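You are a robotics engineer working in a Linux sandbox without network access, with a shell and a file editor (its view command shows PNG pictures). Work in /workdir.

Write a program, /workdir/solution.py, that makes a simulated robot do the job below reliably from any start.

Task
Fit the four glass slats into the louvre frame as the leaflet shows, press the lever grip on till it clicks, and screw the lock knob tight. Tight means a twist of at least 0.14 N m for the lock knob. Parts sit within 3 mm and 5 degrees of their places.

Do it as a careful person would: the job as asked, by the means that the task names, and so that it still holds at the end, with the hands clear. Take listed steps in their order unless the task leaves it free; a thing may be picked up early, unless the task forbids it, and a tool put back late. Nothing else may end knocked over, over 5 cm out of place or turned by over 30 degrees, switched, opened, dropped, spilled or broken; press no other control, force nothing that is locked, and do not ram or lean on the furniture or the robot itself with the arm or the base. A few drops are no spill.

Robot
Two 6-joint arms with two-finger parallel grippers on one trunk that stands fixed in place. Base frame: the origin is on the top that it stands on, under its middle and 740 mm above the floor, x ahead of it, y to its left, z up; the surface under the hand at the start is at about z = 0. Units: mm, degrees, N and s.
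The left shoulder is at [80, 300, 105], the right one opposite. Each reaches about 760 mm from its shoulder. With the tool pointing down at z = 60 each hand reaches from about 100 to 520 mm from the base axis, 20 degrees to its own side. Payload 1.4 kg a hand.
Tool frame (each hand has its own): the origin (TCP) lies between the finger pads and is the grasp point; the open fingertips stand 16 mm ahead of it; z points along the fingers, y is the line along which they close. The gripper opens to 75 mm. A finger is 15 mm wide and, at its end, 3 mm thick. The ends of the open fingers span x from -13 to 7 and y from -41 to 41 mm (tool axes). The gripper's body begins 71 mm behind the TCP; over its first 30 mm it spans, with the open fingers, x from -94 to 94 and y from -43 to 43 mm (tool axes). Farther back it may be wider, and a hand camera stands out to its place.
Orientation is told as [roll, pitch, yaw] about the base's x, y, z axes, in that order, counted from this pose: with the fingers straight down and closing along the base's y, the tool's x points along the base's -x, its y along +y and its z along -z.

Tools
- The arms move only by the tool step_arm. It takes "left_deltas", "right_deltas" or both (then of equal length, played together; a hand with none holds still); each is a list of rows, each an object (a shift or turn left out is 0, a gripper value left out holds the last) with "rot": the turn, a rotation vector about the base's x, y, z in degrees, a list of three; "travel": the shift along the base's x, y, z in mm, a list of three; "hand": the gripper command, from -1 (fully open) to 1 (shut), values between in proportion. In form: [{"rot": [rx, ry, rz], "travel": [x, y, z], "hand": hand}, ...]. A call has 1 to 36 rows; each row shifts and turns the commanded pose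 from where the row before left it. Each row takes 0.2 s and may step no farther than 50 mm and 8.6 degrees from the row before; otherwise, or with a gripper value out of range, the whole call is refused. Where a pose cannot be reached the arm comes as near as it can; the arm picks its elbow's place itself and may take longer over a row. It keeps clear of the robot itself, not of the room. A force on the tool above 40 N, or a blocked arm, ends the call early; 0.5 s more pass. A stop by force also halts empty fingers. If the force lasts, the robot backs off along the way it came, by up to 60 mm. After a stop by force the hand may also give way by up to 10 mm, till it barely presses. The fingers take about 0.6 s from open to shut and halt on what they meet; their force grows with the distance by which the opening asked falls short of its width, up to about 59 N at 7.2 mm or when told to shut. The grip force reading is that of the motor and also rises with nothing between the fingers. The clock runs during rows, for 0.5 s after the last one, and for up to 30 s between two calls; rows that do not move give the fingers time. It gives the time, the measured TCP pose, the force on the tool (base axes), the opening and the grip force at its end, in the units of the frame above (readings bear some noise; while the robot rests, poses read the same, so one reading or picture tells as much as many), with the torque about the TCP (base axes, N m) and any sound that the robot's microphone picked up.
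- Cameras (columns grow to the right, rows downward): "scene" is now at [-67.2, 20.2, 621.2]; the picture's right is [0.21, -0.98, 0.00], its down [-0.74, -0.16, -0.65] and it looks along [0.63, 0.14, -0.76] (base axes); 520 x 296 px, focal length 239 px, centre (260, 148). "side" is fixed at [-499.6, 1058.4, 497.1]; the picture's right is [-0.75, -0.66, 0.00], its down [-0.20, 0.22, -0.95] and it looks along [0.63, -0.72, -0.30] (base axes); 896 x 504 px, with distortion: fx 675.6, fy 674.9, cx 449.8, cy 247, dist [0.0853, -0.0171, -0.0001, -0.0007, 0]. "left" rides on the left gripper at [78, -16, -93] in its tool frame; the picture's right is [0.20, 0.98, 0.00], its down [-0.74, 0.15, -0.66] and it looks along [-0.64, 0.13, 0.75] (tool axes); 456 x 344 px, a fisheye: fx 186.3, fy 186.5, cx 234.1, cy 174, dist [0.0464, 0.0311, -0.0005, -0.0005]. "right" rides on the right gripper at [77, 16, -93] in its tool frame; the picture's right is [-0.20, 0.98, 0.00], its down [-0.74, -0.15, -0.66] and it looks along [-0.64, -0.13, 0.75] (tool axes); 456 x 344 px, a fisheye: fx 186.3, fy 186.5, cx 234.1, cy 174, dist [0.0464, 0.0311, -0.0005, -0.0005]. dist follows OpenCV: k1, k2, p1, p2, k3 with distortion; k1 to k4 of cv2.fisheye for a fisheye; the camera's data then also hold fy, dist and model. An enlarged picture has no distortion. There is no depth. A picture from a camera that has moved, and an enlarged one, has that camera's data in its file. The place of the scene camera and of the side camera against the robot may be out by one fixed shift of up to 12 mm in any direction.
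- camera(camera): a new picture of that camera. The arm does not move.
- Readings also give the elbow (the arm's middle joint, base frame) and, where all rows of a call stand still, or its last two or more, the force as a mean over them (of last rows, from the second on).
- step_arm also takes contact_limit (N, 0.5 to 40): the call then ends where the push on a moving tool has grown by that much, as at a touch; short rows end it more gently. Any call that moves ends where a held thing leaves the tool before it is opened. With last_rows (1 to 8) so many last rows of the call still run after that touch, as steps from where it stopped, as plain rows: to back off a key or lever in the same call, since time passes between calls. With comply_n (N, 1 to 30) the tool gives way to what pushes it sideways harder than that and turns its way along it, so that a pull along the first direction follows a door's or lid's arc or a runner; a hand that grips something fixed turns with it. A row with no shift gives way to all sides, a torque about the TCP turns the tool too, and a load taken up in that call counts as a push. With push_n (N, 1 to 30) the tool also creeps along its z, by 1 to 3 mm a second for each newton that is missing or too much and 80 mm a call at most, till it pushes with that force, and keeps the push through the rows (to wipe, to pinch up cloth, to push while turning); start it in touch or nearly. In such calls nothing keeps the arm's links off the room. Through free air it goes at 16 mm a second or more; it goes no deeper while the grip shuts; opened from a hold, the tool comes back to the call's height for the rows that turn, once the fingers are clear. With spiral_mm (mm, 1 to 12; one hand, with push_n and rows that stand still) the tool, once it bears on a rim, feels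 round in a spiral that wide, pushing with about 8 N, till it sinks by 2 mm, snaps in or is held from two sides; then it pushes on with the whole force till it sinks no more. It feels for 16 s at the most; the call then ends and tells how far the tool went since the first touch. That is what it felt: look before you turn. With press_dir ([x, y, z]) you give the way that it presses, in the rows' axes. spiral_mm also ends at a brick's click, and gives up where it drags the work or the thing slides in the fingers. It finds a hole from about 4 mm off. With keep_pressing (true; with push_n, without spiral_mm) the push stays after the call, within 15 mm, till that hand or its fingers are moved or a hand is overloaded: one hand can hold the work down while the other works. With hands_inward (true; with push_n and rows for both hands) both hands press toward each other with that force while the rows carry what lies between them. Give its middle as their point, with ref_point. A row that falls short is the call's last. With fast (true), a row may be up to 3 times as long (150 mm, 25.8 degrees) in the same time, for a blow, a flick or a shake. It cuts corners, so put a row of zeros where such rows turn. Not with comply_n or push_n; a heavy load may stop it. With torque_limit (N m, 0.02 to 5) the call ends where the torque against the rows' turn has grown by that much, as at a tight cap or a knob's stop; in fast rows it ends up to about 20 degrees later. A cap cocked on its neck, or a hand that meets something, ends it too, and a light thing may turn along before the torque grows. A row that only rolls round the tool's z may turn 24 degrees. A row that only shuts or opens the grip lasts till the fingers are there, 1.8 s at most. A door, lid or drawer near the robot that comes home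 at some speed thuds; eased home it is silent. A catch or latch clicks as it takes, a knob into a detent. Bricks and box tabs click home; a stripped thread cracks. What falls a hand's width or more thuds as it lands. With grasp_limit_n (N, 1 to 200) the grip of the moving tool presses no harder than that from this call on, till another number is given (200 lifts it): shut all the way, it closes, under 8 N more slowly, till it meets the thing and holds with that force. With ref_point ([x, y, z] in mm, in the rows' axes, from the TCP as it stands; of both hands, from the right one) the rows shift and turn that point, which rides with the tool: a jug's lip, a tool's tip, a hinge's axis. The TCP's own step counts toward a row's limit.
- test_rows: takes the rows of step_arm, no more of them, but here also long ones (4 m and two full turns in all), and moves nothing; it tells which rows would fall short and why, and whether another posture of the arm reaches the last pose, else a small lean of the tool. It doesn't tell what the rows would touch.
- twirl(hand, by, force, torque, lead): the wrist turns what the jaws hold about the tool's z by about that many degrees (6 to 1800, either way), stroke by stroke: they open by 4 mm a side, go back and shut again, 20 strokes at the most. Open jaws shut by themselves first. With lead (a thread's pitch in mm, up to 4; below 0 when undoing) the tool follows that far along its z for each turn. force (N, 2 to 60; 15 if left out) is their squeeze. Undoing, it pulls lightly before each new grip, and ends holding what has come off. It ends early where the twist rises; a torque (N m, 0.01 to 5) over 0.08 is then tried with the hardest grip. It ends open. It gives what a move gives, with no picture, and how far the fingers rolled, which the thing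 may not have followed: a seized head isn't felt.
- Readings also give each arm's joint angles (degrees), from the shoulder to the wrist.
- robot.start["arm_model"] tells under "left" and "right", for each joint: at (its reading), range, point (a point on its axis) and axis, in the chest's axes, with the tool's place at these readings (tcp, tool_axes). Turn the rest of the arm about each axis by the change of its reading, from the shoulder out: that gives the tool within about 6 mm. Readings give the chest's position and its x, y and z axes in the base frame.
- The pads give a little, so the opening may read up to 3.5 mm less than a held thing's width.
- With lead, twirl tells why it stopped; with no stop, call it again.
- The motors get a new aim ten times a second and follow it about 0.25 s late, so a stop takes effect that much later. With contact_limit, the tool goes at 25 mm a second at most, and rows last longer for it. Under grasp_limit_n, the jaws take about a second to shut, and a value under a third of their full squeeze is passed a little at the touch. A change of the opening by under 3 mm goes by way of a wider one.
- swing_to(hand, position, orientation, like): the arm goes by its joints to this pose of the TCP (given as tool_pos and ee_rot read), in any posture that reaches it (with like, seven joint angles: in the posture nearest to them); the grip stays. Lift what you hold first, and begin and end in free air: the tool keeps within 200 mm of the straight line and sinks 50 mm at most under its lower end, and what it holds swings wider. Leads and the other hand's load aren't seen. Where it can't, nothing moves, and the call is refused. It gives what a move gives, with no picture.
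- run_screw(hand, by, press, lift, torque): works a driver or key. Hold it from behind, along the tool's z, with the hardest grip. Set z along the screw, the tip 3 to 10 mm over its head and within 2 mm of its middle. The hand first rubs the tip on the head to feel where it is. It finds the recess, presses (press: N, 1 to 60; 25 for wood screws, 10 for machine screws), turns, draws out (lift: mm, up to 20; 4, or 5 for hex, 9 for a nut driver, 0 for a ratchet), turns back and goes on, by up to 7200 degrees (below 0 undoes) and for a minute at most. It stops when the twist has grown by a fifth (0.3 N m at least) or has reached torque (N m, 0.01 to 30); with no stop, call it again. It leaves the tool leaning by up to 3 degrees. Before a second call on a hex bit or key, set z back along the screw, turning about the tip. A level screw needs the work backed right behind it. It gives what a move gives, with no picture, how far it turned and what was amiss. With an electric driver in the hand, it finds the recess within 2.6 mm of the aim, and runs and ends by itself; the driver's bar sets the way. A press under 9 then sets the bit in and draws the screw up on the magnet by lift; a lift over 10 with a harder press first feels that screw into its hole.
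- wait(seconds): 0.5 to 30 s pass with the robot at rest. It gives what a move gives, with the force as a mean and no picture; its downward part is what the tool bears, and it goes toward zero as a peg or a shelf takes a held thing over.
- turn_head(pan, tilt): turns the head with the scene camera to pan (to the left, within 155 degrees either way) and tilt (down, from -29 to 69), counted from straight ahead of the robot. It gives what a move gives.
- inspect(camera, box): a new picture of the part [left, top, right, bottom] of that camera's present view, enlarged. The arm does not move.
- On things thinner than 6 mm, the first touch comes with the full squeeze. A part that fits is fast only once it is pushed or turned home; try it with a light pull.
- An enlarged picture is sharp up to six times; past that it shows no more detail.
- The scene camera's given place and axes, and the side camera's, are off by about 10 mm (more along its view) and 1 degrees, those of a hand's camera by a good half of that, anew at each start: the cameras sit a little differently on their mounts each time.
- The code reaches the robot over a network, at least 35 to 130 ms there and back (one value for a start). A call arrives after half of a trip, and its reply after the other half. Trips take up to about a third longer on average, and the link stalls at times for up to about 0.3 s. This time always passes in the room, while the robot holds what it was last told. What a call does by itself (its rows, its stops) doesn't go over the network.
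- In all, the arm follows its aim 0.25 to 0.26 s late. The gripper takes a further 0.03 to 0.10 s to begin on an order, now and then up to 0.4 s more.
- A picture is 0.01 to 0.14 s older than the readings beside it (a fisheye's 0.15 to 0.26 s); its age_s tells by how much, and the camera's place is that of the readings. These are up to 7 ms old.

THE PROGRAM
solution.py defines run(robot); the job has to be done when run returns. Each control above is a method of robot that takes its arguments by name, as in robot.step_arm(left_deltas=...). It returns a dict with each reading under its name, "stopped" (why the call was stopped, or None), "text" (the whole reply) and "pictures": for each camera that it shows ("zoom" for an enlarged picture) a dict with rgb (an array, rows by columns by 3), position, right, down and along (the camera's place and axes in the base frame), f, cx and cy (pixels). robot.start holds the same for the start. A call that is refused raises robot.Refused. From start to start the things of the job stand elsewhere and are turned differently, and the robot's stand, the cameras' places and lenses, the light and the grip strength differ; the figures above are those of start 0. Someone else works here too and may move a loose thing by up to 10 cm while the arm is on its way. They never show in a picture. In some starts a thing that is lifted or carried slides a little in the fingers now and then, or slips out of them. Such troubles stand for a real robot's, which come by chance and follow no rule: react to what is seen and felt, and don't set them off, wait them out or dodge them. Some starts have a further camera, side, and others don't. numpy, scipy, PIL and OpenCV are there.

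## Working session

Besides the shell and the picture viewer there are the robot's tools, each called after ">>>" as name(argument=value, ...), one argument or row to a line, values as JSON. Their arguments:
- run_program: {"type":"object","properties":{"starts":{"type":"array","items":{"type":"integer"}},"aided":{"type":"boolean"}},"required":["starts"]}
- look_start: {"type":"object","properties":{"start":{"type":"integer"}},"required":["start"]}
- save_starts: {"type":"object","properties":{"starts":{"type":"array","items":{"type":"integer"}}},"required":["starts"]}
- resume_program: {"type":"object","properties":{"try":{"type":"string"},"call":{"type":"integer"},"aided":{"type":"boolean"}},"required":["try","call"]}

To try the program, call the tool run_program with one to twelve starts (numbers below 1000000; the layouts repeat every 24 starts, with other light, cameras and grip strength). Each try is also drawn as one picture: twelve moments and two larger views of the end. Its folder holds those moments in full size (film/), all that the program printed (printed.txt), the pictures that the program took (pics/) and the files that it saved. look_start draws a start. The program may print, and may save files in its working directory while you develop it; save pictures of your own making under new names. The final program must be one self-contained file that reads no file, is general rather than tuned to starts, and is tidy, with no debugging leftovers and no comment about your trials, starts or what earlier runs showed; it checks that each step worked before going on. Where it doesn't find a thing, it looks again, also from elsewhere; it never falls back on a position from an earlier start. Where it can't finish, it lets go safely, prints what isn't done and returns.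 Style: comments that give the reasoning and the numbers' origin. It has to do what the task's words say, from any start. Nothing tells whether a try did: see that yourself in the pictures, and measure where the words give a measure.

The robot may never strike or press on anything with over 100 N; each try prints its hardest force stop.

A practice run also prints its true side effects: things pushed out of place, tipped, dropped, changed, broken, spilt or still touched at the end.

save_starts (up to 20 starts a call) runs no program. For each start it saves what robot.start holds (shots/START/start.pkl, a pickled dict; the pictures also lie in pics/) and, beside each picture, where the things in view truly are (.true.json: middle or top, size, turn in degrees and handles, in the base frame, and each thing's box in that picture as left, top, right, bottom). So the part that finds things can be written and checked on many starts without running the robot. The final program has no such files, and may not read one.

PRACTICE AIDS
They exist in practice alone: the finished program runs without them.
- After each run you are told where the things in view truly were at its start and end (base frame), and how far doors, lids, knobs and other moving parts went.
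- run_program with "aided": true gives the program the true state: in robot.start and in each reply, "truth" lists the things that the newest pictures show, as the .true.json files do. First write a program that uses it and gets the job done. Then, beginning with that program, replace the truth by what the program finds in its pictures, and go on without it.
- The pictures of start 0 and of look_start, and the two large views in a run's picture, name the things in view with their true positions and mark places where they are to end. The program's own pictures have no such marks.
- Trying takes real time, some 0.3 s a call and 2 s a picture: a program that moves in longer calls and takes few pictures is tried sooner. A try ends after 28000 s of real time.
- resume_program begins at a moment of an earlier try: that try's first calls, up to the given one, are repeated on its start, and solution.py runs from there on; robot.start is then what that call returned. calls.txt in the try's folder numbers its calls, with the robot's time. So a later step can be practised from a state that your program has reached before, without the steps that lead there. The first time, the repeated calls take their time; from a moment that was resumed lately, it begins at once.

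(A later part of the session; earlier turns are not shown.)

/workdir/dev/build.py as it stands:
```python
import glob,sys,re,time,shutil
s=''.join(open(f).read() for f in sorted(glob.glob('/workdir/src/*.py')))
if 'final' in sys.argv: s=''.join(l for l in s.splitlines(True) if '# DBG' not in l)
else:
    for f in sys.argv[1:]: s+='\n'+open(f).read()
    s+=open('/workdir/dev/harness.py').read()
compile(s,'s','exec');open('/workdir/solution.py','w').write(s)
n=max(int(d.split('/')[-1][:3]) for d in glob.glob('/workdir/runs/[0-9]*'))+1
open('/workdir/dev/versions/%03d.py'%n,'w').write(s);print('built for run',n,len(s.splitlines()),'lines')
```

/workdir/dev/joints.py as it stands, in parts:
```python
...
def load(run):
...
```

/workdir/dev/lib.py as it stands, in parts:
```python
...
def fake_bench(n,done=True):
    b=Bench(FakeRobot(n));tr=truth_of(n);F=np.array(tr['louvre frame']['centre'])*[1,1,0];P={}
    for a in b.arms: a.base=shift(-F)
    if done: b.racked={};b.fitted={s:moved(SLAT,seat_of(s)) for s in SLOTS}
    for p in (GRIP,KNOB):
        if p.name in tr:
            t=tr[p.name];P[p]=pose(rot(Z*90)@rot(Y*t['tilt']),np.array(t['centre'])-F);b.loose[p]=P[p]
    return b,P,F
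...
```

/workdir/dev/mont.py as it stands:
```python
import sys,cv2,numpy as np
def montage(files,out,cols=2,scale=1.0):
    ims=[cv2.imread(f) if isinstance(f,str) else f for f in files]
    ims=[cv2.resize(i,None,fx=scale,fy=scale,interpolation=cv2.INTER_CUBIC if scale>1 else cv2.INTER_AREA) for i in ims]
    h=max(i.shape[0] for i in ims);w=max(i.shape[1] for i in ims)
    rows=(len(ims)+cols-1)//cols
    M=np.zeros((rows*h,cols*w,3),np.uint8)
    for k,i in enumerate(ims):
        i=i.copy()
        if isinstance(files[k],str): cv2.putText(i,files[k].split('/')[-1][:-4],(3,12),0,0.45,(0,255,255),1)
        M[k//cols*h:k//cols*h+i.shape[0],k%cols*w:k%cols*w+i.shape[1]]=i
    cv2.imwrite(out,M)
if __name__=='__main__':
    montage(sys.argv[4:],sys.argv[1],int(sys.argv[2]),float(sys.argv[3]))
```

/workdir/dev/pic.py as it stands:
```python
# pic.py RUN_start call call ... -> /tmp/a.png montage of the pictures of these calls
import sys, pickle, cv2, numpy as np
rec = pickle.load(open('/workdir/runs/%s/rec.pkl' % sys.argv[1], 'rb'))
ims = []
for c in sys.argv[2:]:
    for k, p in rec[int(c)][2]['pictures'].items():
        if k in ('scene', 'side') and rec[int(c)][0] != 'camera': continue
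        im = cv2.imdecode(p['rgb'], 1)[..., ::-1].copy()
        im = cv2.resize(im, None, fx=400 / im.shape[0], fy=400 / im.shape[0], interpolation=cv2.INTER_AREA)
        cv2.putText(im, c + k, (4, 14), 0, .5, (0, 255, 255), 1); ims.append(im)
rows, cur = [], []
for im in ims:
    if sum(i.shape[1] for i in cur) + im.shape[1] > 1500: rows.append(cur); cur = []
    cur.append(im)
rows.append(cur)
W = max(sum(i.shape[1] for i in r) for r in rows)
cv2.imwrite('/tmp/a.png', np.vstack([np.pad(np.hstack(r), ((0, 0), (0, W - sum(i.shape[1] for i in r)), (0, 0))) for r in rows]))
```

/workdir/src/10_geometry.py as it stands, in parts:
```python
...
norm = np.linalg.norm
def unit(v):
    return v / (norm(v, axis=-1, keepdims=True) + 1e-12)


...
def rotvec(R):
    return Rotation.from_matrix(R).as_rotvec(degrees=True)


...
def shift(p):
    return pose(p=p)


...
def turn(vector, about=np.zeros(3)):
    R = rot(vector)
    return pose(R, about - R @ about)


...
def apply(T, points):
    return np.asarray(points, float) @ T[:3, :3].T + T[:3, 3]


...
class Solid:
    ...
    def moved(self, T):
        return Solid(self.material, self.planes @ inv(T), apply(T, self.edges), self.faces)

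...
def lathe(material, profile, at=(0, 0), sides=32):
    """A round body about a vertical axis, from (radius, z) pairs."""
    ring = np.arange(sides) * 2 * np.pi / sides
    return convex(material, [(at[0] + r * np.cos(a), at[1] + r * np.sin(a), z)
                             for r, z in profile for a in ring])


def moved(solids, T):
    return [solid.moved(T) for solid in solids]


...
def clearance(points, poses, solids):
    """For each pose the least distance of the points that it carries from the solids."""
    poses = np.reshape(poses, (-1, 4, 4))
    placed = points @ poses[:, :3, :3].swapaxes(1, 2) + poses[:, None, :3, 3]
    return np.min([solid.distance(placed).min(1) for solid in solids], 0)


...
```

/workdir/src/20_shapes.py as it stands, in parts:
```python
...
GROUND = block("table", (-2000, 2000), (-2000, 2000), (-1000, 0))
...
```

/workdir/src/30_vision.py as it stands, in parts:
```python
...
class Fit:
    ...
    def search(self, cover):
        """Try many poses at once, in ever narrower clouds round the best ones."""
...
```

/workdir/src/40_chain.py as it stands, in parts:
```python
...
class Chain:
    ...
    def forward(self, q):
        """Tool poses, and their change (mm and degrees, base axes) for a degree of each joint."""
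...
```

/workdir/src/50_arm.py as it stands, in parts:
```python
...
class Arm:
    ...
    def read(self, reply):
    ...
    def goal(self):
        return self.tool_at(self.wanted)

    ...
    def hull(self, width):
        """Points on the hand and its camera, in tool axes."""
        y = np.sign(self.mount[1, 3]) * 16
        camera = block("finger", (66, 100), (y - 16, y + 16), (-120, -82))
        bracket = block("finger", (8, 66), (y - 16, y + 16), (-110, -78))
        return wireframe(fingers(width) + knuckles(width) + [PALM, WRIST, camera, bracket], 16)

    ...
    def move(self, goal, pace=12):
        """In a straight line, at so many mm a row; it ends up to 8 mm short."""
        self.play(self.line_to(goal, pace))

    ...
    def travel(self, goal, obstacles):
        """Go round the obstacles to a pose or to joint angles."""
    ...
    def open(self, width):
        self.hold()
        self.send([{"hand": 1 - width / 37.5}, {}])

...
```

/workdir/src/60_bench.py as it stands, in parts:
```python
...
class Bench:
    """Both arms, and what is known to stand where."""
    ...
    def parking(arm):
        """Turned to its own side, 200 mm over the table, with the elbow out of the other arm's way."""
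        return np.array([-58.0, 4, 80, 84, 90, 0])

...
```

View /workdir/runs/024_start78/film.png

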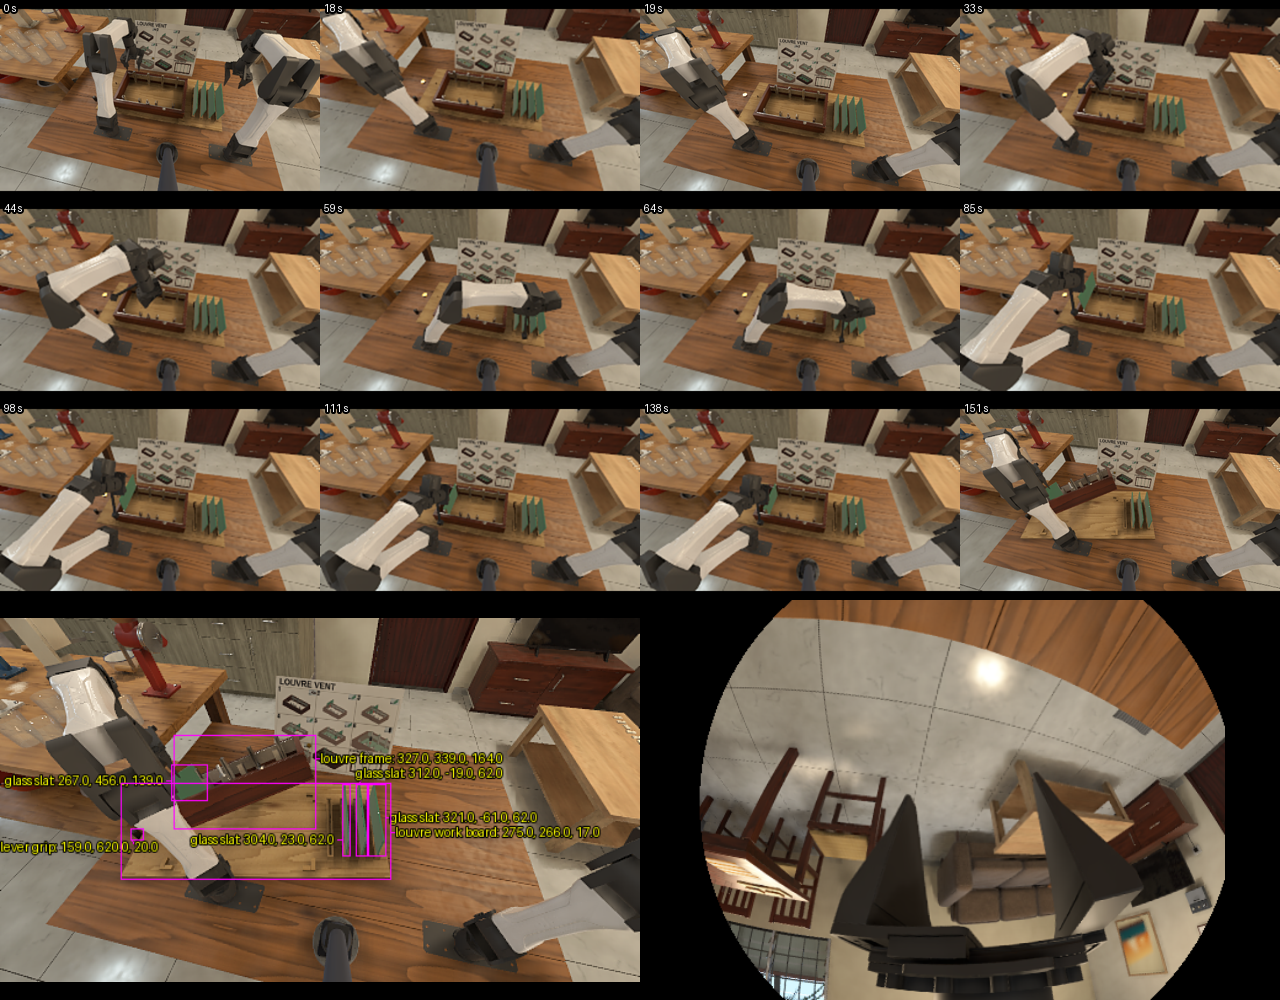

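```bash
cd /workdir && python3 - <<'EOF'
exec(open('/workdir/dev/lib.py').read())
for s,cs in ((78,(39,40,41,43,44,45)),(79,(203,204,205,206))):
    rec=pickle.load(open(f'runs/024_start{s}/rec.pkl','rb'))
    for c in cs:
        r=rec[c][2];print(s,c,r['left_joint angles'],r['left_tool_pos'],r['left_ee_rot'],r['left_elbow'],'short' in r['text'])
# extremes in all runs
import glob
Q=[]
for f in glob.glob('runs/02[34]*/rec.pkl'):
    rec=pickle.load(open(f,'rb'))
    for n,k,r in rec:
        if n=='step_arm':
            for sd in('left','right'):
                if sd+'_deltas' in k: Q.append(r[sd+'_joint angles']+[int(f.split('start')[1].split('/')[0]),sd=='left','short' in r['text']])
Q=np.array(Q)
print(Q[np.argsort(-Q[:,3])][:60:3])
print(Q[np.argsort(Q[:,1])][:30:3])
EOF
dev/lg 024_start78 plan; dev/lg 024_start79 . 1000 200 | awk '$1>=190 && $1<=225' | grep -v 'rest \|look'
```

```text
78 39 [16.0, -58.6, 0.0, 141.0, 38.3, 102.8, 9.3] [271.8, 270.3, 175.3] [-3.1, -60.0, 2.4] [-137.2, 357.0, 242.9] False
78 40 [16.1, -59.9, 0.0, 145.5, 35.5, 102.9, 9.3] [272.5, 270.1, 156.1] [-2.8, -59.7, 2.1] [-139.8, 358.1, 238.0] False
78 41 [16.3, -60.0, 0.0, 145.7, 35.9, 102.7, 9.8] [270.9, 269.0, 153.8] [-3.5, -59.2, 2.6] [-140.0, 359.3, 237.0] True
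78 43 [16.5, -59.6, 0.0, 145.7, 35.7, 102.8, 9.9] [271.5, 267.7, 152.3] [-3.4, -58.9, 2.3] [-139.1, 358.9, 238.8] False
78 44 [17.0, -59.7, 0.0, 145.8, 35.9, 103.3, 10.1] [270.8, 267.5, 152.3] [-3.2, -58.9, 2.2] [-139.1, 360.9, 237.9] False
78 45 [17.4, -59.3, 0.0, 145.8, 35.9, 103.5, 10.3] [270.8, 266.4, 150.8] [-3.1, -58.6, 2.1] [-137.9, 362.0, 240.0] True
6 19s f2 plan left -40.00 45.00 [76.77 65.93 119.31 145.04]
17 44s f11 plan left -40.00 45.00 [74.97 64.23 118.27 144.62]
190 478s f109 creep [-113.77 2.15 156.66] [1.09 0.7 0.86] [-0.88 -0.48 0.08 -0.54 -0.61 -0.86] [-0.9 -0.1 -0.4]
191 481s f109 creep [-113.77 2.15 156.66] [-0.76 -2.24 -0.97] [0.37 0.2 0.12 -0.26 -0.16 0.33] [0.6 -0.6 -0.5]
192 484s f109 creep [-113.77 2.15 156.66] [0.69 0.5 -0.47] [-0.37 0.01 0.11 -0.19 -0.12 -0.26] [-0.4 -0.4 -0.9]
193 487s f109 creep [-113.77 2.15 156.66] [0.26 -0.48 -0.92] [-0.09 0.15 0.14 -0.24 -0.11 -0.16] [-0.1 -0.7 -0.1]
195 487s f111 near lever grip [-101.3 -0.03 147.04] [-0.23 -0.01 0.03 0.02 0.08 -0.04] 0.95 60 [0.51 0.12 0.11 0.47 1.19 1.] TRUE [-101. 0. 147.] tilt 1 yaw 62.0
195 487s f111 off [-0.29 0.02] [-0.2 -0.03 -0.96 0.15 0.24 -0.11]
196 489s f111 creep [-113.54 2.17 148.61] [0.16 0.04 3.37] [-0.23 -0.34 -0.51 0.09 -0.24 -0.36] [0.2 -0.9 1.8]
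197 492s f111 creep [-113.54 2.17 143.28] [-0.38 -0.95 2.44] [0.14 0.19 -0.6 0.27 -0.16 -0.18] [1. 0.5 0.2]
198 494s f111 creep [-113.54 2.17 137.94] [-0.55 -0.45 1.44] [0.06 0.15 -0.44 0.32 -0.22 -0.12] [-0.5 0. 1.1]
199 496s f111 creep [-113.54 2.17 132.61] [-0.6 -0.94 1.75] [0.59 0.56 -0.6 0.58 0.38 0.46] [-0.9 0.1 0.9]
200 499s f111 bear [-0. -0. -3.] (0, 0, 0) [-114.4 1.86 131.35] 38.78 [0.1 -0.9 -0.7] [-0.08 -0.05 -0.01]
201 501s f111 bear [-0. -0. -3.] (0, 0, 0) [-114.55 1.51 130.24] 38.88 [0.6 -1. 1.9] [0.01 -0.02 0.01]
203 501s f113 near lever grip [-102.01 -0.04 121.15] [0.06 -0.02 -0.02 -0.05 0. -0.02] 0.97 61 [0.51 0.11 0.11 0.48 1.24 1.] TRUE [-102. 0. 121.] tilt 1 yaw 62.0
203 501s f113 mouth [-1.09 0.24 1.16]
204 504s f113 TEXT step_arm heard: snap
204 504s f113 bear [-0. -0. -4.] (0, 0, 0) [-114.43 1.62 128.9] 39.78 [-0.7 0.8 1.] [-0.2 -0.15 -0.01]
205 505s f113 TEXT step_arm left hand out of reach, approached as far as the arm can: row 4 (row 4: the arm would meet the robot's body; short by 5.0 mm and 1.0 degrees)
206 506s f113 TROUBLE the left arm fell short of its aim
207 508s f113 bear (0, 0, 0) (0, 0, 0) [-114.19 2.03 129.22] 42.09 [-0.9 0.3 -1.6] [-0.26 -0.11 0.]
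209 513s f113 creep [-113.91 2.04 173.72] [1.06 -2.94 3.24] [0.25 0.41 -0.56 -0.36 0.31 0.36] [0.4 -0.2 0.1]
212 522s f113 creep [-104.31 1.17 170.4] [-0.37 -0.62 -0.] [0.53 0.31 -0.22 0.25 0.49 0.49] [0.7 0.1 -0.3]
214 522s f115 near lever grip [-101.01 0.16 119.77] [0.09 0.16 -3.23 0.09 0.47 0.08] 1.00 84 [0.48 0.12 0.46 0.34 0.56 0.7] TRUE [-101. 0. 120.] tilt 0 yaw 64.0
215 527s f115 creep [-104.23 1.33 132.16] [0.19 -0.36 -0.05] [0.29 0.25 -0.14 0.09 0.36 0.33] [-0.4 0.1 -0.5]
217 530s f115 bear [-0. -0. -4.] (0, 0, 0) [-104.55 0.52 131.92] 11.38 [-0.2 3. 2.2] [-0.33 0.13 0.]
218 533s f115 bear [-0. -0. -8.] (0, 0, 0) [-104.8 0.46 131.57] 11.90 [1.3 1.5 7.7] [-0.53 0.17 -0.01]
219 535s f115 bear (0, 0, 0) (0, 0, 0) [-104.51 0.13 131.97] 12.39 [1.7 1.3 -1.4] [-0.31 0.15 0.02]
221 539s f115 creep [-104.8 0.46 161.57] [2.22 -2.43 0.59] [0.49 0.54 -0.4 -0.3 0.49 0.45] [0.8 -0.7 0.4]
223 539s f117 near lever grip [-101.2 0.13 120.09] [-0.1 0.13 0.09 0.03 0.31 0.05] 0.99 85 [0.47 0.1 0.45 0.33 0.58 0.7] TRUE [-101. 0. 120.] tilt 0 yaw 64.0
223 539s f117 plan lock knob left 0.00 [-27.82 31.59 85.29 63.65 89.33 66.82] NoneTraceback (most recent call last):
  File "<stdin>", line 5, in <module>
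KeyError: 'left_joint angles'
```

```bash
cd /workdir && ls dev/exp* | tail -2; cat > dev/exp25.py <<'EOF'
def run(robot):
    import pickle
    bench = Bench(robot)
    for arm in bench.arms:
        wrist = apply(arm.goal, [-44, 0, 0]) - arm.chain.points[0]
        outward = turn(20 * unit(np.cross(wrist, Z)), arm.goal[:3, 3])
        arm.move(shift(Z * max(195 - arm.goal[2, 3], 0)) @ outward @ arm.goal)
    bench.arms[1].travel(bench.parking(arm), [GROUND.moved(shift(Z * 140))])
    arm = bench.arms[0]
    arm.travel(np.array([0, -25, 110, 65, 90, 0.]), [GROUND.moved(shift(Z * 140))])
    rng = np.random.default_rng(int(robot.start['pictures']['scene']['rgb'].sum()) % 1000)
    out = []
    while len(out) < 900:
        q = rng.uniform([-30, -80, 130, 0, 45, -100], [30, 30, 172, 88, 135, 100])
        T = arm.chain.forward(q)[0]
        if T[2, 3] < 15 or T[2, 2] > -0.3: continue
        r = robot.test_rows(left_deltas=[{"travel": (T[:3, 3] - arm.aim[:3, 3]).tolist(), "rot": rotvec(T[:3, :3] @ arm.aim[:3, :3].T).tolist()}])
        out.append((q, r['text']))
    pickle.dump(out, open('tests.pkl', 'wb'))
    print(out[0][1], out[1][1])
EOF
python3 dev/build.py dev/exp25.py; dev/lg 024_start72 . 1000 200 | awk '/plan lever/{f=1} f' | grep -v 'rest lock' | head -60
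```

```text
dev/exp8.py
dev/exp9.py
built for run 25 1794 lines
166 419s f94 plan lever grip left 60.00 [-64.52 36.01 91.9 72.41 72.11 15.25] None
169 430s f94 creep [-116.3 338.82 67.45] [-0.6 1.61 -1.3] [-0.1 0.3 -0.26 -0.09 0.24 -0.19] [0.3 0.8 -0.8]
170 430s f96 look left [-1.97 -1.24 2.28 0. -0.1 0.5] 0.98 127 [0.72 0.67 0.79 0.23 0.16 0.11]
171 430s f97 rest lever grip [-114.63 330.23 10.] [0. 1. 0.] -> [-114.69 330.38 10.13] [-0. 1. 0.05] 0.89 89
171 430s f98 rest lever grip [-114.49 329.42 10.] [-0. -1. 0.] -> [-114.67 329.69 10.04] [-0. -1. 0.01] 0.79 79
171 430s f98 seen lever grip [-114.69 330.38 10.13] 87.02 TRUE [-115. 330. 10.] tilt 89 yaw 179.0
172 432s f98 creep [-116.19 337.83 57.78] [-0.75 -0.24 -2.52] [-0.01 0.85 -0.32 0.38 0.16 -0.13] [0.1 0.3 -0.3]
173 436s f98 creep [-116.19 337.83 22.78] [-0.54 0.86 -0.49] [-0.06 0.24 -0.27 0.14 0.16 -0.23] [-1.2 0.5 -0.8]
174 438s f98 width 18.90 59.10
175 441s f98 creep [-116.19 337.83 67.78] [1.04 3.08 -5.05] [0.03 1.13 -0.58 -0.43 0.19 -0.11] [-0.2 0.9 -0.3]
176 441s f99 look left [0.78 -0.42 0.88 -0.06 -0.11 -0.01] 0.98 128 [0.61 0.67 0.78 0.25 0.14 0.1]
177 441s f100 near lever grip [-113.48 333.78 49.33] [0.34 -0.1 1.2 -0.18 0.78 -0.03] 1.00 61 [0.54 0.12 0.14 0.51 1.22 1.] TRUE [-113. 333. 50.] tilt 89 yaw 179.0
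178 444s f100 TEXT step_arm stopped in row 9 (left hand): the held thing left the tool; the commanded pose is now the measured one
179 444s f100 TROUBLE the left arm stopped in row 9 (left hand): the held thing left the tool; the commanded pose is now the measured one
180 447s f100 bear (0, 0, 0) (0, 0, 0) [-97.55 376.87 85.14] 15.49 [1.3 1.4 -0.1] [-0.02 0.02 0.01]
182 450s f100 creep [-97.2 376.55 113.27] [0.49 1.2 -0.57] [0.04 0.19 -0.25 -0.1 0.13 0.05] [0.3 -0.5 1.5]
183 450s f101 look left [0.28 0.72 -0.22 -0.22 -0.15 -0.08] 0.99 76 [0.76 0.71 0.98 0.24 0.15 0.14]
184 450s f102 rest lever grip [-84.19 332.34 10.] [-0.34 0.94 0.] -> [-85.17 332.87 9.94] [-0.22 0.97 0.] 0.79 68
184 450s f103 rest lever grip [-83.91 330.72 10.] [0.34 -0.94 0.] -> [-85.1 332.49 9.94] [0.22 -0.98 0.02] 0.64 56
184 450s f103 seen lever grip [-85.17 332.87 9.94] 89.93 TRUE [-85. 332. 10.] tilt 89 yaw -167.0
184 450s f103 plan lever grip left 55.00 [-65.25 38.92 89.95 73.21 64.46 25.49] None
187 457s f103 creep [-88.52 341.05 67.75] [-0.04 -0.61 0.78] [0.17 -0.09 -0.12 0.23 0.28 0.03] [-0.1 1.4 -0.2]
188 457s f104 look left [-0.15 -0.3 -1.16 -0.1 0.1 -0.02] 0.99 137 [0.63 0.75 0.75 0.25 0.13 0.12]
193 464s f105 look left [0.25 -0.42 -1.17 0.41 0.22 -0.22] 0.91 220 [0.53 0.61 0.45 0.12 0.1 0.09]
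194 464s f106 rest lever grip [-84.96 332.59 10.] [-0.17 0.98 0.] -> [-85.3 332.67 10.02] [-0.22 0.97 0.03] 0.92 94
194 464s f107 rest lever grip [-85.07 330.56 10.] [0.17 -0.98 0.] -> [-84.45 329.34 9.9] [0.21 -0.98 0.01] 0.78 57
194 464s f107 seen lever grip [-85.3 332.67 10.02] 88.43 TRUE [-85. 332. 10.] tilt 89 yaw -167.0
194 464s f107 plan lever grip left 55.00 [-64.78 37.71 91.05 71.48 65.26 25.92] None
197 474s f107 creep [-88.58 340.65 67.7] [-0.35 0.7 -0.31] [0.06 0.14 -0.3 0.13 0.39 -0.01] [-0.2 -0.3 0.2]
198 474s f108 look left [-0.91 -0.57 0.47 -0.15 -0.13 0.27] 0.99 150 [0.55 0.54 0.54 0.18 0.12 0.1]
203 482s f109 look left [0.37 -0. -0.6 0.25 0.19 -0.15] 0.93 225 [0.49 0.57 0.43 0.12 0.09 0.09]
204 482s f110 rest lever grip [-85.2 332.23 10.] [-0.17 0.98 0.] -> [-85.4 332.64 10.04] [-0.22 0.97 0.03] 0.86 88
204 482s f111 rest lever grip [-85.31 330.2 10.] [0.17 -0.98 0.] -> [-84.6 329.27 9.92] [0.21 -0.98 0.01] 0.78 58
204 482s f111 seen lever grip [-85.4 332.64 10.04] 88.40 TRUE [-85. 332. 10.] tilt 89 yaw -167.0
204 482s f111 plan lever grip left 55.00 [-64.87 37.43 91.37 71.3 65.26 25.94] None
207 491s f111 creep [-88.68 340.62 67.7] [-0.42 0.04 -0.01] [0.09 0. -0.14 0.12 0.37 0.06] [0.6 -0.4 0.]
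208 491s f112 look left [-0.44 -0.32 0.09 -0.18 -0.19 0.23] 0.99 149 [0.54 0.52 0.52 0.17 0.12 0.1]
213 498s f113 look left [0.03 -0.1 -0.43 0.27 0.15 -0.17] 0.90 221 [0.47 0.56 0.42 0.11 0.09 0.09]
214 498s f114 rest lever grip [-85.64 332.44 10.] [-0.17 0.98 0.] -> [-85.54 332.49 10.02] [-0.22 0.97 0.03] 0.91 90
214 498s f115 rest lever grip [-84.98 330.01 10.] [0.17 -0.98 0.] -> [-84.71 329.12 9.91] [0.21 -0.98 0.01] 0.79 58
214 498s f115 seen lever grip [-85.54 332.49 10.02] 88.34 TRUE [-85. 332. 10.] tilt 89 yaw -167.0
214 498s f115 plan lever grip left 55.00 [-64.9 37.2 91.66 71.1 65.32 26.02] None
217 508s f115 creep [-88.83 340.45 67.7] [-0.15 -0.23 -0.16] [0.11 -0.15 0.1 -0.11 0.31 0.19] [0.2 -0.6 1.1]
218 508s f116 look left [-0.25 -0.62 0.15 -0.15 -0.17 0.25] 1.00 151 [0.54 0.52 0.52 0.17 0.12 0.1]
223 516s f117 look left [0.19 0.08 -0. 0.18 0.15 -0.13] 0.91 219 [0.47 0.55 0.42 0.11 0.09 0.09]
224 516s f118 rest lever grip [-85.18 332.41 10.] [-0.34 0.94 0.] -> [-85.37 332.63 10.] [-0.22 0.97 0.02] 0.89 90
224 516s f119 rest lever grip [-84.52 329.98 10.] [0.34 -0.94 0.] -> [-84.83 330.94 9.97] [0.22 -0.97 -0.01] 0.75 59
224 516s f119 seen lever grip [-85.37 332.63 10.] 88.68 TRUE [-85. 332. 10.] tilt 89 yaw -167.0
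224 516s f119 plan lever grip left 55.00 [-64.97 37.45 91.37 71.47 65.15 25.87] None
227 525s f119 creep [-88.66 340.65 67.71] [-0.73 0.05 -0.26] [0. -0.14 0.12 -0.11 0.3 0.01] [-1.1 -3.2 -0.2]
228 525s f120 look left [-0.22 -0.19 -0.12 -0.17 -0.19 0.15] 0.99 150 [0.54 0.51 0.52 0.17 0.12 0.1]
233 532s f121 look left [0.17 -0.01 -0.11 0.19 0.12 -0.09] 0.93 228 [0.46 0.54 0.42 0.11 0.09 0.09]
234 532s f122 rest lever grip [-85.58 332.3 10.] [-0.17 0.98 0.] -> [-85.61 332.73 10.05] [-0.22 0.97 0.03] 0.91 94
234 532s f123 rest lever grip [-84.92 329.87 10.] [0.17 -0.98 0.] -> [-84.74 329.29 9.93] [0.21 -0.98 0.] 0.78 57
234 532s f123 seen lever grip [-85.61 332.73 10.05] 88.39 TRUE [-85. 332. 10.] tilt 89 yaw -167.0
234 532s f123 plan lever grip left 55.00 [-64.96 37.14 91.74 71.14 65.28 26.07] None
237 542s f123 creep [-88.9 340.7 67.7] [-0.41 0.56 0.] [0.04 -0.1 -0.08 -0.06 0.36 0.04] [-1.2 0.2 -1.2]
238 542s f124 look left [-0.28 -0.87 -0.06 -0.09 -0.09 0.21] 1.00 148 [0.54 0.51 0.52 0.16 0.12 0.1]
240 542s f124 TROUBLE the fingers don't get round the lever grip
241 545s f124 bear (0, 0, 0) (0, 0, 0) [-87.95 340.89 67.31] 26.40 [0.9 2.3 0.2] [-0.03 0.02 0.]
```

>>> run_program(
  starts=[2,3],
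  aided=true,
)

```text
start 2: the program ran to its end; ended at 69 s after 904 calls; force stops 0; side effects: none; picture: runs/025_start2/film.png
truly, at the start (base frame, mm): glass slat middle [365.0, -60.0, 62.0], turned -90.0 degrees; glass slat middle [365.0, -103.0, 62.0], turned -90.0 degrees; glass slat middle [365.0, -146.0, 62.0], turned -90.0 degrees; glass slat middle [365.0, -189.0, 62.0], turned -90.0 degrees; lever grip middle [311.0, 522.0, 20.0], turned 42.0 degrees; lock knob middle [286.0, 472.0, 21.0], turned 57.0 degrees; louvre frame middle [365.0, 190.0, 68.0], turned -90.0 degrees; tambi press work board middle [425.0, 520.0, -235.0], turned 0.0 degrees; louvre work board middle [385.0, 140.0, 17.0], turned -90.0 degrees
truly, at the end (base frame, mm): glass slat middle [365.0, -60.0, 62.0], turned -90.0 degrees; glass slat middle [365.0, -103.0, 62.0], turned -90.0 degrees; glass slat middle [365.0, -146.0, 62.0], turned -90.0 degrees; glass slat middle [365.0, -189.0, 62.0], turned -90.0 degrees; lever grip middle [311.0, 522.0, 20.0], turned 42.0 degrees; lock knob middle [286.0, 472.0, 21.0], turned 57.0 degrees; louvre frame middle [365.0, 190.0, 68.0], turned -90.0 degrees; louvre work board middle [385.0, 140.0, 17.0], turned -90.0 degrees; louvre leaflet middle [665.0, 140.0, 133.0], turned -90.0 degrees
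left hand would fall short: row 1 (row 1: the arm would meet the robot's body; short by 9.0 mm and 5.0 degrees; no clear posture reaches the last pose from here; it does with the tool turned by [-12.0, 10.0, 1.0] degrees about the base axes) left hand would fall short: row 1 (row 1: joint 4 at its end (1 is at the shoulder); short by 210.0 mm and 56.0 degrees; no clear posture reaches the last pose from here)

start 3: the program ran to its end; ended at 59 s after 904 calls; force stops 0; side effects: none; picture: runs/025_start3/film.png
truly, at the start (base frame, mm): glass slat middle [365.0, -60.0, 62.0], turned -90.0 degrees; glass slat middle [365.0, -103.0, 62.0], turned -90.0 degrees; glass slat middle [365.0, -146.0, 62.0], turned -90.0 degrees; glass slat middle [365.0, -189.0, 62.0], turned -90.0 degrees; lever grip middle [252.0, 455.0, 32.0], turned -158.0 degrees; lock knob middle [346.0, 519.0, 9.0], turned -40.0 degrees; louvre frame middle [365.0, 190.0, 68.0], turned -90.0 degrees; louvre work board middle [385.0, 140.0, 17.0], turned -90.0 degrees
truly, at the end (base frame, mm): glass slat middle [365.0, -60.0, 62.0], turned -90.0 degrees; glass slat middle [365.0, -103.0, 62.0], turned -90.0 degrees; glass slat middle [365.0, -146.0, 62.0], turned -90.0 degrees; glass slat middle [365.0, -189.0, 62.0], turned -90.0 degrees; lever grip middle [252.0, 455.0, 32.0], turned -158.0 degrees; lock knob middle [346.0, 519.0, 9.0], turned -40.0 degrees; louvre frame middle [365.0, 190.0, 68.0], turned -90.0 degrees; louvre work board middle [385.0, 140.0, 17.0], turned -90.0 degrees; louvre leaflet middle [680.0, 144.0, 133.0], turned -90.0 degrees
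every row is in reach every row is in reach
```

```bash
cd /workdir && cat > /tmp/t8.py <<'EOF'
exec(open('/workdir/dev/lib.py').read())
import re,collections
D=sum([pickle.load(open(f,'rb')) for f in glob.glob('runs/025_*/tests.pkl')],[])
def kind(t):
    m=re.search(r'\(row 1: ([^;]*);',t); return m.group(1) if m else t[:30]
print(collections.Counter((kind(t),'no clear posture' in t) for q,t in D))
b,P,F=fake_bench(2);a=b.arms[0]
D=[(q,t) for q,t in D if 'in reach' in t or ('meet' in t and 'no clear posture' in t)]
Q=np.array([q for q,t in D]);bad=np.array(['meet' in t for q,t in D]);K=[kind(t) for q,t in D]
T=a.chain.forward(Q)[0]
sh=[lathe("vague", [(55, 0), (55, 160)], a.chain.points[0], 16)]
c=clearance(a.hull(75),T,sh)
for lo in range(-60,140,10):
    m=(c>=lo)&(c<lo+10);print(lo,m.sum(),bad[m].sum(),collections.Counter(np.array(K)[m&bad]), Q[m&bad,2].min() if (m&bad).any() else '')
q=np.array([16.3,-60,145.7,35.9,102.7,9.8]);print(clearance(a.hull(5),a.chain.forward(q)[0],sh))
pickle.dump((Q,bad,K,T,c),open('/tmp/self.pkl','wb'))
EOF
python3 /tmp/t8.py; python3 dev/pic.py 024_start72 188 189 190 194
```

```text
Counter({('every row is in reach', False): 1028, ("the arm would meet the robot's body", True): 624, ('joint 4 at its end (1 is at the shoulder)', True): 122, ("the arm would meet the robot's body", False): 17, ('joint 4 at its end (1 is at the shoulder)', False): 6, ("the arm can't take that pose from this posture", False): 2, ("the arm can't take that pose from this posture", True): 1})
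-60 64 64 Counter({np.str_("the arm would meet the robot's body"): 64}) 140.4877318870984
-50 162 162 Counter({np.str_("the arm would meet the robot's body"): 162}) 139.34813391838242
-40 85 85 Counter({np.str_("the arm would meet the robot's body"): 85}) 136.93464538725993
-30 105 104 Counter({np.str_("the arm would meet the robot's body"): 104}) 134.28058113119562
-20 113 93 Counter({np.str_("the arm would meet the robot's body"): 93}) 132.09756801106226
-10 126 70 Counter({np.str_("the arm would meet the robot's body"): 70}) 131.57648952674887
0 109 28 Counter({np.str_("the arm would meet the robot's body"): 28}) 133.0781658617643
10 140 13 Counter({np.str_("the arm would meet the robot's body"): 13}) 130.06231283556875
20 116 3 Counter({np.str_("the arm would meet the robot's body"): 3}) 135.9606643590685
30 96 2 Counter({np.str_("the arm would meet the robot's body"): 2}) 133.1798909861491
40 72 0 Counter() 
50 68 0 Counter() 
60 83 0 Counter() 
70 63 0 Counter() 
80 47 0 Counter() 
90 48 0 Counter() 
100 45 0 Counter() 
110 30 0 Counter() 
120 26 0 Counter() 
130 26 0 Counter() 
[10.22]
```

View /tmp/a.png

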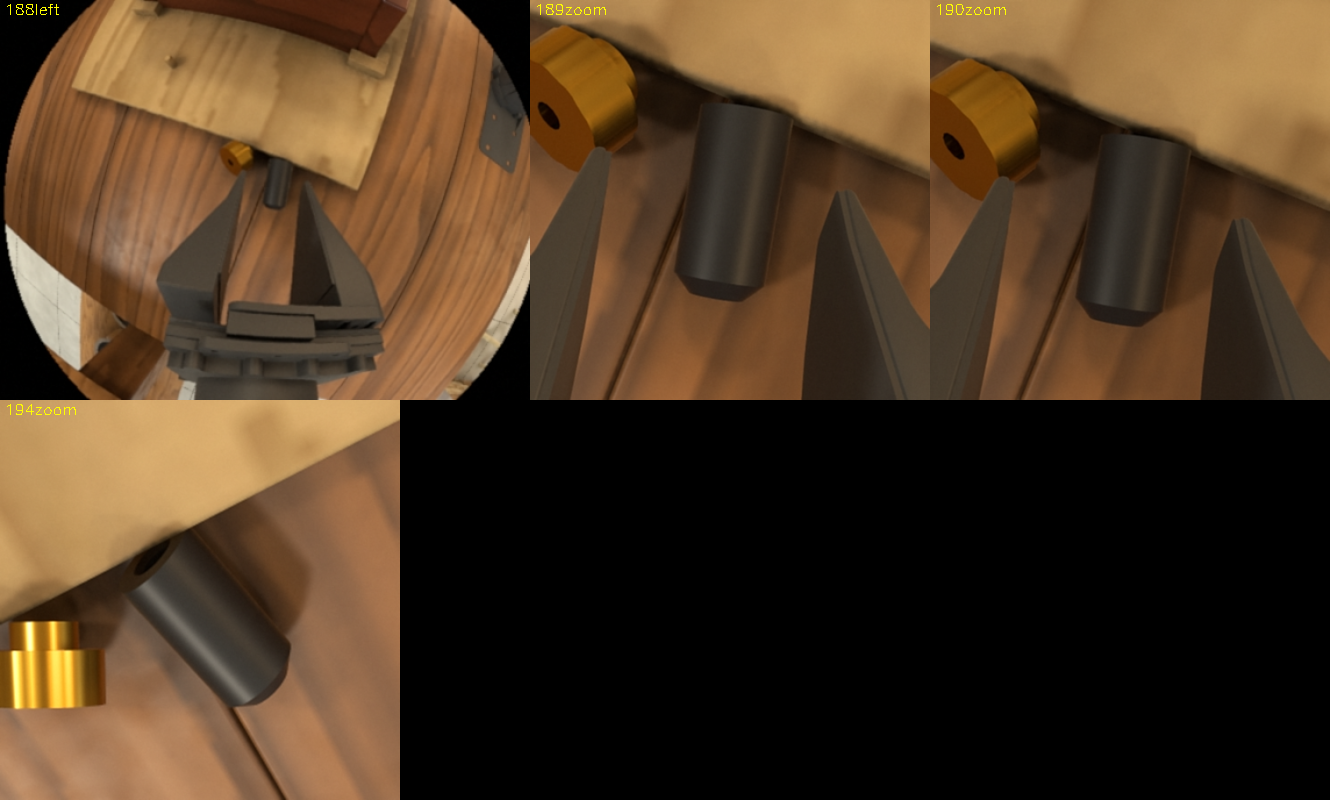

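```bash
cd /workdir && cat dev/replay.py dev/build.py; ls dev
```

```text
"""replay.py RUNDIR lo hi [cur]: replays the recorded replies; draws fits lo..hi into /tmp/ov"""
import sys,os,pickle,cv2,glob,shutil
os.environ['OPENBLAS_NUM_THREADS']='1'
d=glob.glob('/workdir/runs/'+sys.argv[1])[0];lo,hi=map(int,sys.argv[2:4])
src='/workdir/solution.py' if 'cur' in sys.argv else '/workdir/dev/versions/%s.py'%max(v[:3] for v in os.listdir('/workdir/dev/versions') if v[:3]<=os.path.basename(d)[:3])
G={};exec(compile(open(src).read(),src,'exec'),G)
rec=pickle.load(open(d+'/rec.pkl','rb'))
def dec(r): return {**r,'pictures':{c:{**p,'rgb':cv2.imdecode(p['rgb'],1)} for c,p in r['pictures'].items()}}
shutil.rmtree('/tmp/ov',ignore_errors=True);os.makedirs('/tmp/ov')
S=G['_S'];S.update(echo=True,draw=(lo,hi),dir='/tmp/ov')
fits={};f0=G['Fit'].__init__
def keep(self,*a,**k):
    f0(self,*a,**k)
    if lo<=S['fit']<=hi:
        sol=lambda L:[s.__dict__ for s in L]
        fits[S['fit']]={**self.__dict__,'views':[dict(v.__dict__) for v in self.views],'body':sol(self.body),'others':sol(self.others),'truth':dict(S['truth'])}
G['Fit'].__init__=keep
G['print']=lambda *a:S['fit']>=lo and 'q' not in sys.argv and print(*a)
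class R:
    class Refused(Exception): pass
    start=dec(rec[0][2]);i=0
    def __getattr__(s,name):
        def call(**k):
            s.i+=1
            if s.i>=len(rec) or rec[s.i][0]!=name or S['fit']>=hi:
                if S['fit']<hi: print('replay ends/diverges at',s.i,name)
                raise SystemExit
            return dec(rec[s.i][2])
        return call
try: G['run'](R())
except SystemExit: pass
pickle.dump(fits,open('/tmp/fits.pkl','wb'))
from mont import montage
F=sorted(glob.glob('/tmp/ov/*.png'))
if F: montage(F[:12],'/tmp/a.png',min(len(F),2 if len(F)<5 else 3),1 if len(F)<5 else .75)
import glob,sys,re,time,shutil
s=''.join(open(f).read() for f in sorted(glob.glob('/workdir/src/*.py')))
if 'final' in sys.argv: s=''.join(l for l in s.splitlines(True) if '# DBG' not in l)
else:
    for f in sys.argv[1:]: s+='\n'+open(f).read()
    s+=open('/workdir/dev/harness.py').read()
compile(s,'s','exec');open('/workdir/solution.py','w').write(s)
n=max(int(d.split('/')[-1][:3]) for d in glob.glob('/workdir/runs/[0-9]*'))+1
open('/workdir/dev/versions/%03d.py'%n,'w').write(s);print('built for run',n,len(s.splitlines()),'lines')
build.py
ed.py
evlook.py
exp1.py
exp10.py
exp11.py
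exp2.py
exp25.py
exp3.py
exp4.py
exp5.py
exp6.py
exp7.py
exp8.py
exp9.py
extract.py
fingersets.pkl
fitfinger.py
fitmodel.py
harness.py
joints.py
kin.py
lg
lib.py
looks
mont.py
pic.py
replay.py
slips.py
sum
versions
vis.py
```

```bash
cd /workdir && mkdir -p dev/rests && cat > dev/xrest.py <<'EOF'
"""xrest.py RUNDIR: replay and dump the inputs of look_for's two stages"""
import sys,os,pickle,cv2,glob,numpy as np
d='/workdir/runs/'+sys.argv[1]
src='/workdir/dev/versions/%s.py'%max(v[:3] for v in os.listdir('/workdir/dev/versions') if v[:3]<=os.path.basename(d)[:3])
G={};exec(compile(open(src).read(),src,'exec'),G)
rec=pickle.load(open(d+'/rec.pkl','rb'))
def dec(r): return {**r,'pictures':{c:{**p,'rgb':cv2.imdecode(p['rgb'],1)} for c,p in r['pictures'].items()}}
S=G['_S'];S.update(echo=True);G['print']=lambda *a:0
out=[]
def hook(name):
    f=G[name]
    def g(part,view,scenery,*a):
        r=f(part,view,scenery,*a);t=S['truth']
        if part.name in t:
            v=dict(view.__dict__);v['rgb']=v['rgb'].astype(np.float16)
            out.append(dict(kind=name,part=part.name,view=v,scenery=[s.__dict__ for s in scenery],args=a,result=r,call=S['n'],run=sys.argv[1],
              true=np.array(t[part.name]['centre'])-np.array(t['louvre frame']['centre'])*[1,1,0],tilt=t[part.name]['tilt']))
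        if len(out)>=30: raise SystemExit
        return r
    G[name]=g
hook('see_resting');hook('spots_like')
def stop(*a): raise SystemExit
G['stroke_range']=stop
class R:
    class Refused(Exception): pass
    start=dec(rec[0][2]);i=0
    def __getattr__(s,name):
        def call(**k):
            s.i+=1
            if s.i>=len(rec) or rec[s.i][0]!=name: raise SystemExit
            return dec(rec[s.i][2])
        return call
try: G['run'](R())
except SystemExit: pass
pickle.dump(out,open('/workdir/dev/rests/%s.pkl'%sys.argv[1],'wb'))
EOF
(ls runs | grep '^02[34]_' | OMP_NUM_THREADS=1 OPENBLAS_NUM_THREADS=1 xargs -P2 -n1 python3 dev/xrest.py > /tmp/xrest.log 2>&1 &) 
cat > /tmp/t9.py <<'EOF'
exec(open('/workdir/dev/lib.py').read())
Q,bad,K,T,c=pickle.load(open('/tmp/self.pkl','rb'))
b,P,F=fake_bench(2);a=b.arms[0]
H=a.hull(75);Pts=H@T[:,:3,:3].swapaxes(1,2)+T[:,None,:3,3]
h=np.radians(Q[:,0]*a.chain.axes[0,2]);d=np.c_[np.cos(h),np.sin(h),0*h]
S=np.array([60,300,105.])+20*d
E=S+264*(d*np.sin(np.radians(Q[:,1]))[:,None]+Z*np.cos(np.radians(Q[:,1]))[:,None])
def seg(P,A,B):
    t=np.clip(((P-A[:,None])*(B-A)[:,None]).sum(-1)/((B-A)**2).sum(-1)[:,None],0,1)
    return norm(P-A[:,None]-t[...,None]*(B-A)[:,None],axis=-1)
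ds=norm(Pts-S[:,None],axis=-1).min(1);du=seg(Pts,S,E).min(1);db=seg(Pts,S*0+[60,300,0],S*0+[60,300,105]).min(1)
def rep(name,x):
    o=np.argsort(x);xb=np.sort(x[bad]);print(name,'bad max',xb[-5:],'ok below',(x[~bad]<xb[-1]).sum(),(x[~bad]<xb[-5]).sum(),'ok min',np.sort(x[~bad])[[0,5,20,50]])
rep('shoulder',ds);rep('upper',du);rep('base',db);rep('cyl',c);rep('both',np.minimum(du,db))
for p in ([-44,0,-100],[-44,0,-85],[-44,0,-130],[-30,0,-100]):
    Pp=(T[:,:3,:3]@p+T[:,:3,3])[:,None]; rep(str(p),np.minimum(seg(Pp,S,E),seg(Pp,S,S*[1,1,0]))[:,0])
i=np.flatnonzero(bad)[np.argsort(-np.minimum(du,db)[bad])[:15]]
print(np.c_[Q[i],du[i],db[i],H[seg(Pts,S,E).argmin(1)[i]]])
EOF
python3 /tmp/t9.py
```

```text
shoulder bad max [75.7  76.05 77.41 80.27 81.84] ok below 370 298 ok min [29.83 40.73 47.02 51.78]
upper bad max [68.17 71.21 72.25 76.05 80.27] ok below 359 234 ok min [29.08 34.85 42.85 49.8 ]
base bad max [84.28 84.91 87.12 88.23 89.93] ok below 313 257 ok min [38.79 47.7  56.98 63.43]
cyl bad max [20.18 24.62 29.52 32.85 33.05] ok below 422 286 ok min [-24.57 -15.46 -10.15  -4.16]
both bad max [68.17 71.21 72.25 74.38 80.27] ok below 360 234 ok min [29.08 34.85 42.85 49.43]
[-44, 0, -100] bad max [175.89 179.04 179.55 179.93 192.71] ok below 584 449 ok min [ 84.63  96.38 103.13 118.55]
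[-44, 0, -85] bad max [175.75 178.69 181.44 184.19 195.15] ok below 582 434 ok min [ 92.88 100.04 109.48 119.67]
[-44, 0, -130] bad max [177.97 179.7  179.82 184.33 191.31] ok below 585 475 ok min [ 74.73  86.72  96.07 112.76]
[-30, 0, -100] bad max [161.92 165.2  166.02 166.58 179.11] ok below 526 389 ok min [ 86.33  95.28 102.1  114.56]
[[ -26.03   -6.49  149.47   50.09  123.57  -46.6    80.27   87.12    6.2   -62.5   -66.  ]
 [  13.93    9.34  148.37   59.42   47.04   49.95   76.05   74.38   -8.5    62.5   -66.  ]
 [ -26.62   20.74  137.32   70.64  118.71  -43.72   72.25   84.91    6.2   -62.5   -51.8 ]
 [   6.31   -2.2   155.4    49.94   47.41   48.86   71.21   72.16    8.     43.   -101.  ]
 [ -22.39   13.55  133.18   81.9   130.64   89.18   68.17   88.23    6.2    62.5   -51.8 ]
 [ -28.19   -2.77  153.75   51.98  128.73  -42.43   65.68   68.12    8.    -43.   -101.  ]
 [ -26.74  -38.72  158.85   46.13  127.59  -48.71   63.07   77.47    8.    -43.   -101.  ]
 [  23.13   10.75  135.96   77.91   71.88   71.54   60.72   79.74  -52.6    62.5   -51.8 ]
 [  21.33  -20.07  153.82   58.95   47.45   41.5    60.27   68.32   -6.57   43.   -101.  ]
 [  29.8   -31.82  155.38   60.27   47.62   51.46   58.01   68.39  -21.14   43.   -101.  ]
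 [ -15.96  -10.21  152.49   54.33  124.95  -31.39   56.79   60.51   66.    -32.   -120.  ]
 [ -29.53   -2.28  136.29   73.9   110.65  -38.77   56.34   75.07    6.2   -62.5   -51.8 ]
 [  11.96  -73.33  171.94   18.66   64.83   15.19   55.65   65.98  -12.      6.4  -200.  ]
 [   0.91  -27.27  147.28   66.94   52.56   99.95   52.1    66.68  -82.     62.5   -66.  ]
 [ -22.16   -2.24  144.05   67.84   59.26   96.49   51.83   66.2   -82.     62.5   -66.  ]]
```

```bash
cd /workdir && cat >> /tmp/t9.py <<'EOF'
from scipy.optimize import minimize
from scipy.special import logsumexp
side=np.cross(Z,d)
def gap(x,K,soft=2):
    C=x[:3*K].reshape(K,3);r=x[3*K:4*K];rb,rs,ru,hb,w=x[4*K:]
    Pp=C@T[:,:3,:3].swapaxes(1,2)+T[:,None,:3,3]
    g=np.c_[seg(Pp,S*0+[60,300,-50],S*0+[60,300,hb])-r-rb,seg(Pp,S-side*(abs(w)+.1),S+side*(abs(w)+.1))-r-35,seg(Pp,S,E)-r-ru]
    return -soft*logsumexp(-g/soft,axis=1)
rng=np.random.default_rng(0)
for K,init in ((3,[[-44,0,-90],[-44,0,-170],[0,0,0]]),(6,[[-44,30,-80],[-44,-30,-80],[-44,0,-190],[-10,35,0],[-10,-35,0],[78,-16,-100]])):
    x0=np.r_[np.ravel(init),[35]*K,40,35,25,70,15]
    f=lambda x:np.minimum(np.logaddexp(0,np.where(bad,1,-1)*gap(x,K)/2),6).mean()+1e-7*((x-x0)**2).sum()
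    x=minimize(f,x0,method='L-BFGS-B',options=dict(maxiter=150)).x
    print(np.c_[x[:3*K].reshape(K,3),x[3*K:4*K]],x[4*K:]);g=gap(x,K,.1);print('err',((g<0)!=bad).sum());rep('fit',g)
EOF
python3 /tmp/t9.py | tail -16
```

```text
 [  11.96  -73.33  171.94   18.66   64.83   15.19   55.65   65.98  -12.      6.4  -200.  ]
 [   0.91  -27.27  147.28   66.94   52.56   99.95   52.1    66.68  -82.     62.5   -66.  ]
 [ -22.16   -2.24  144.05   67.84   59.26   96.49   51.83   66.2   -82.     62.5   -66.  ]]
[[ -39.78   -0.35  -56.35   79.94]
 [  -8.01    2.28 -165.93   29.8 ]
 [  83.14  -21.58 -110.56   27.73]] [ 4.02 35.   31.51 70.09  6.96]
err 57
fit bad max [18.66 21.22 23.84 27.28 33.58] ok below 332 192 ok min [-13.92  -6.36  -0.18   4.  ]
[[ -79.98   64.91  -62.14    3.57]
 [ -70.65  -22.49  -61.82   39.79]
 [ -15.48    6.54 -171.72   21.63]
 [  -6.68   48.77  -54.5    22.43]
 [ -20.15  -23.01  -52.8    46.95]
 [  89.39  -21.92 -108.49   13.02]] [ 64.59  35.    43.39  82.   -22.76]
err 34
fit bad max [ 9.76 14.09 19.6  20.44 21.21] ok below 211 96 ok min [-25.72  -3.83   0.93   4.59]
```

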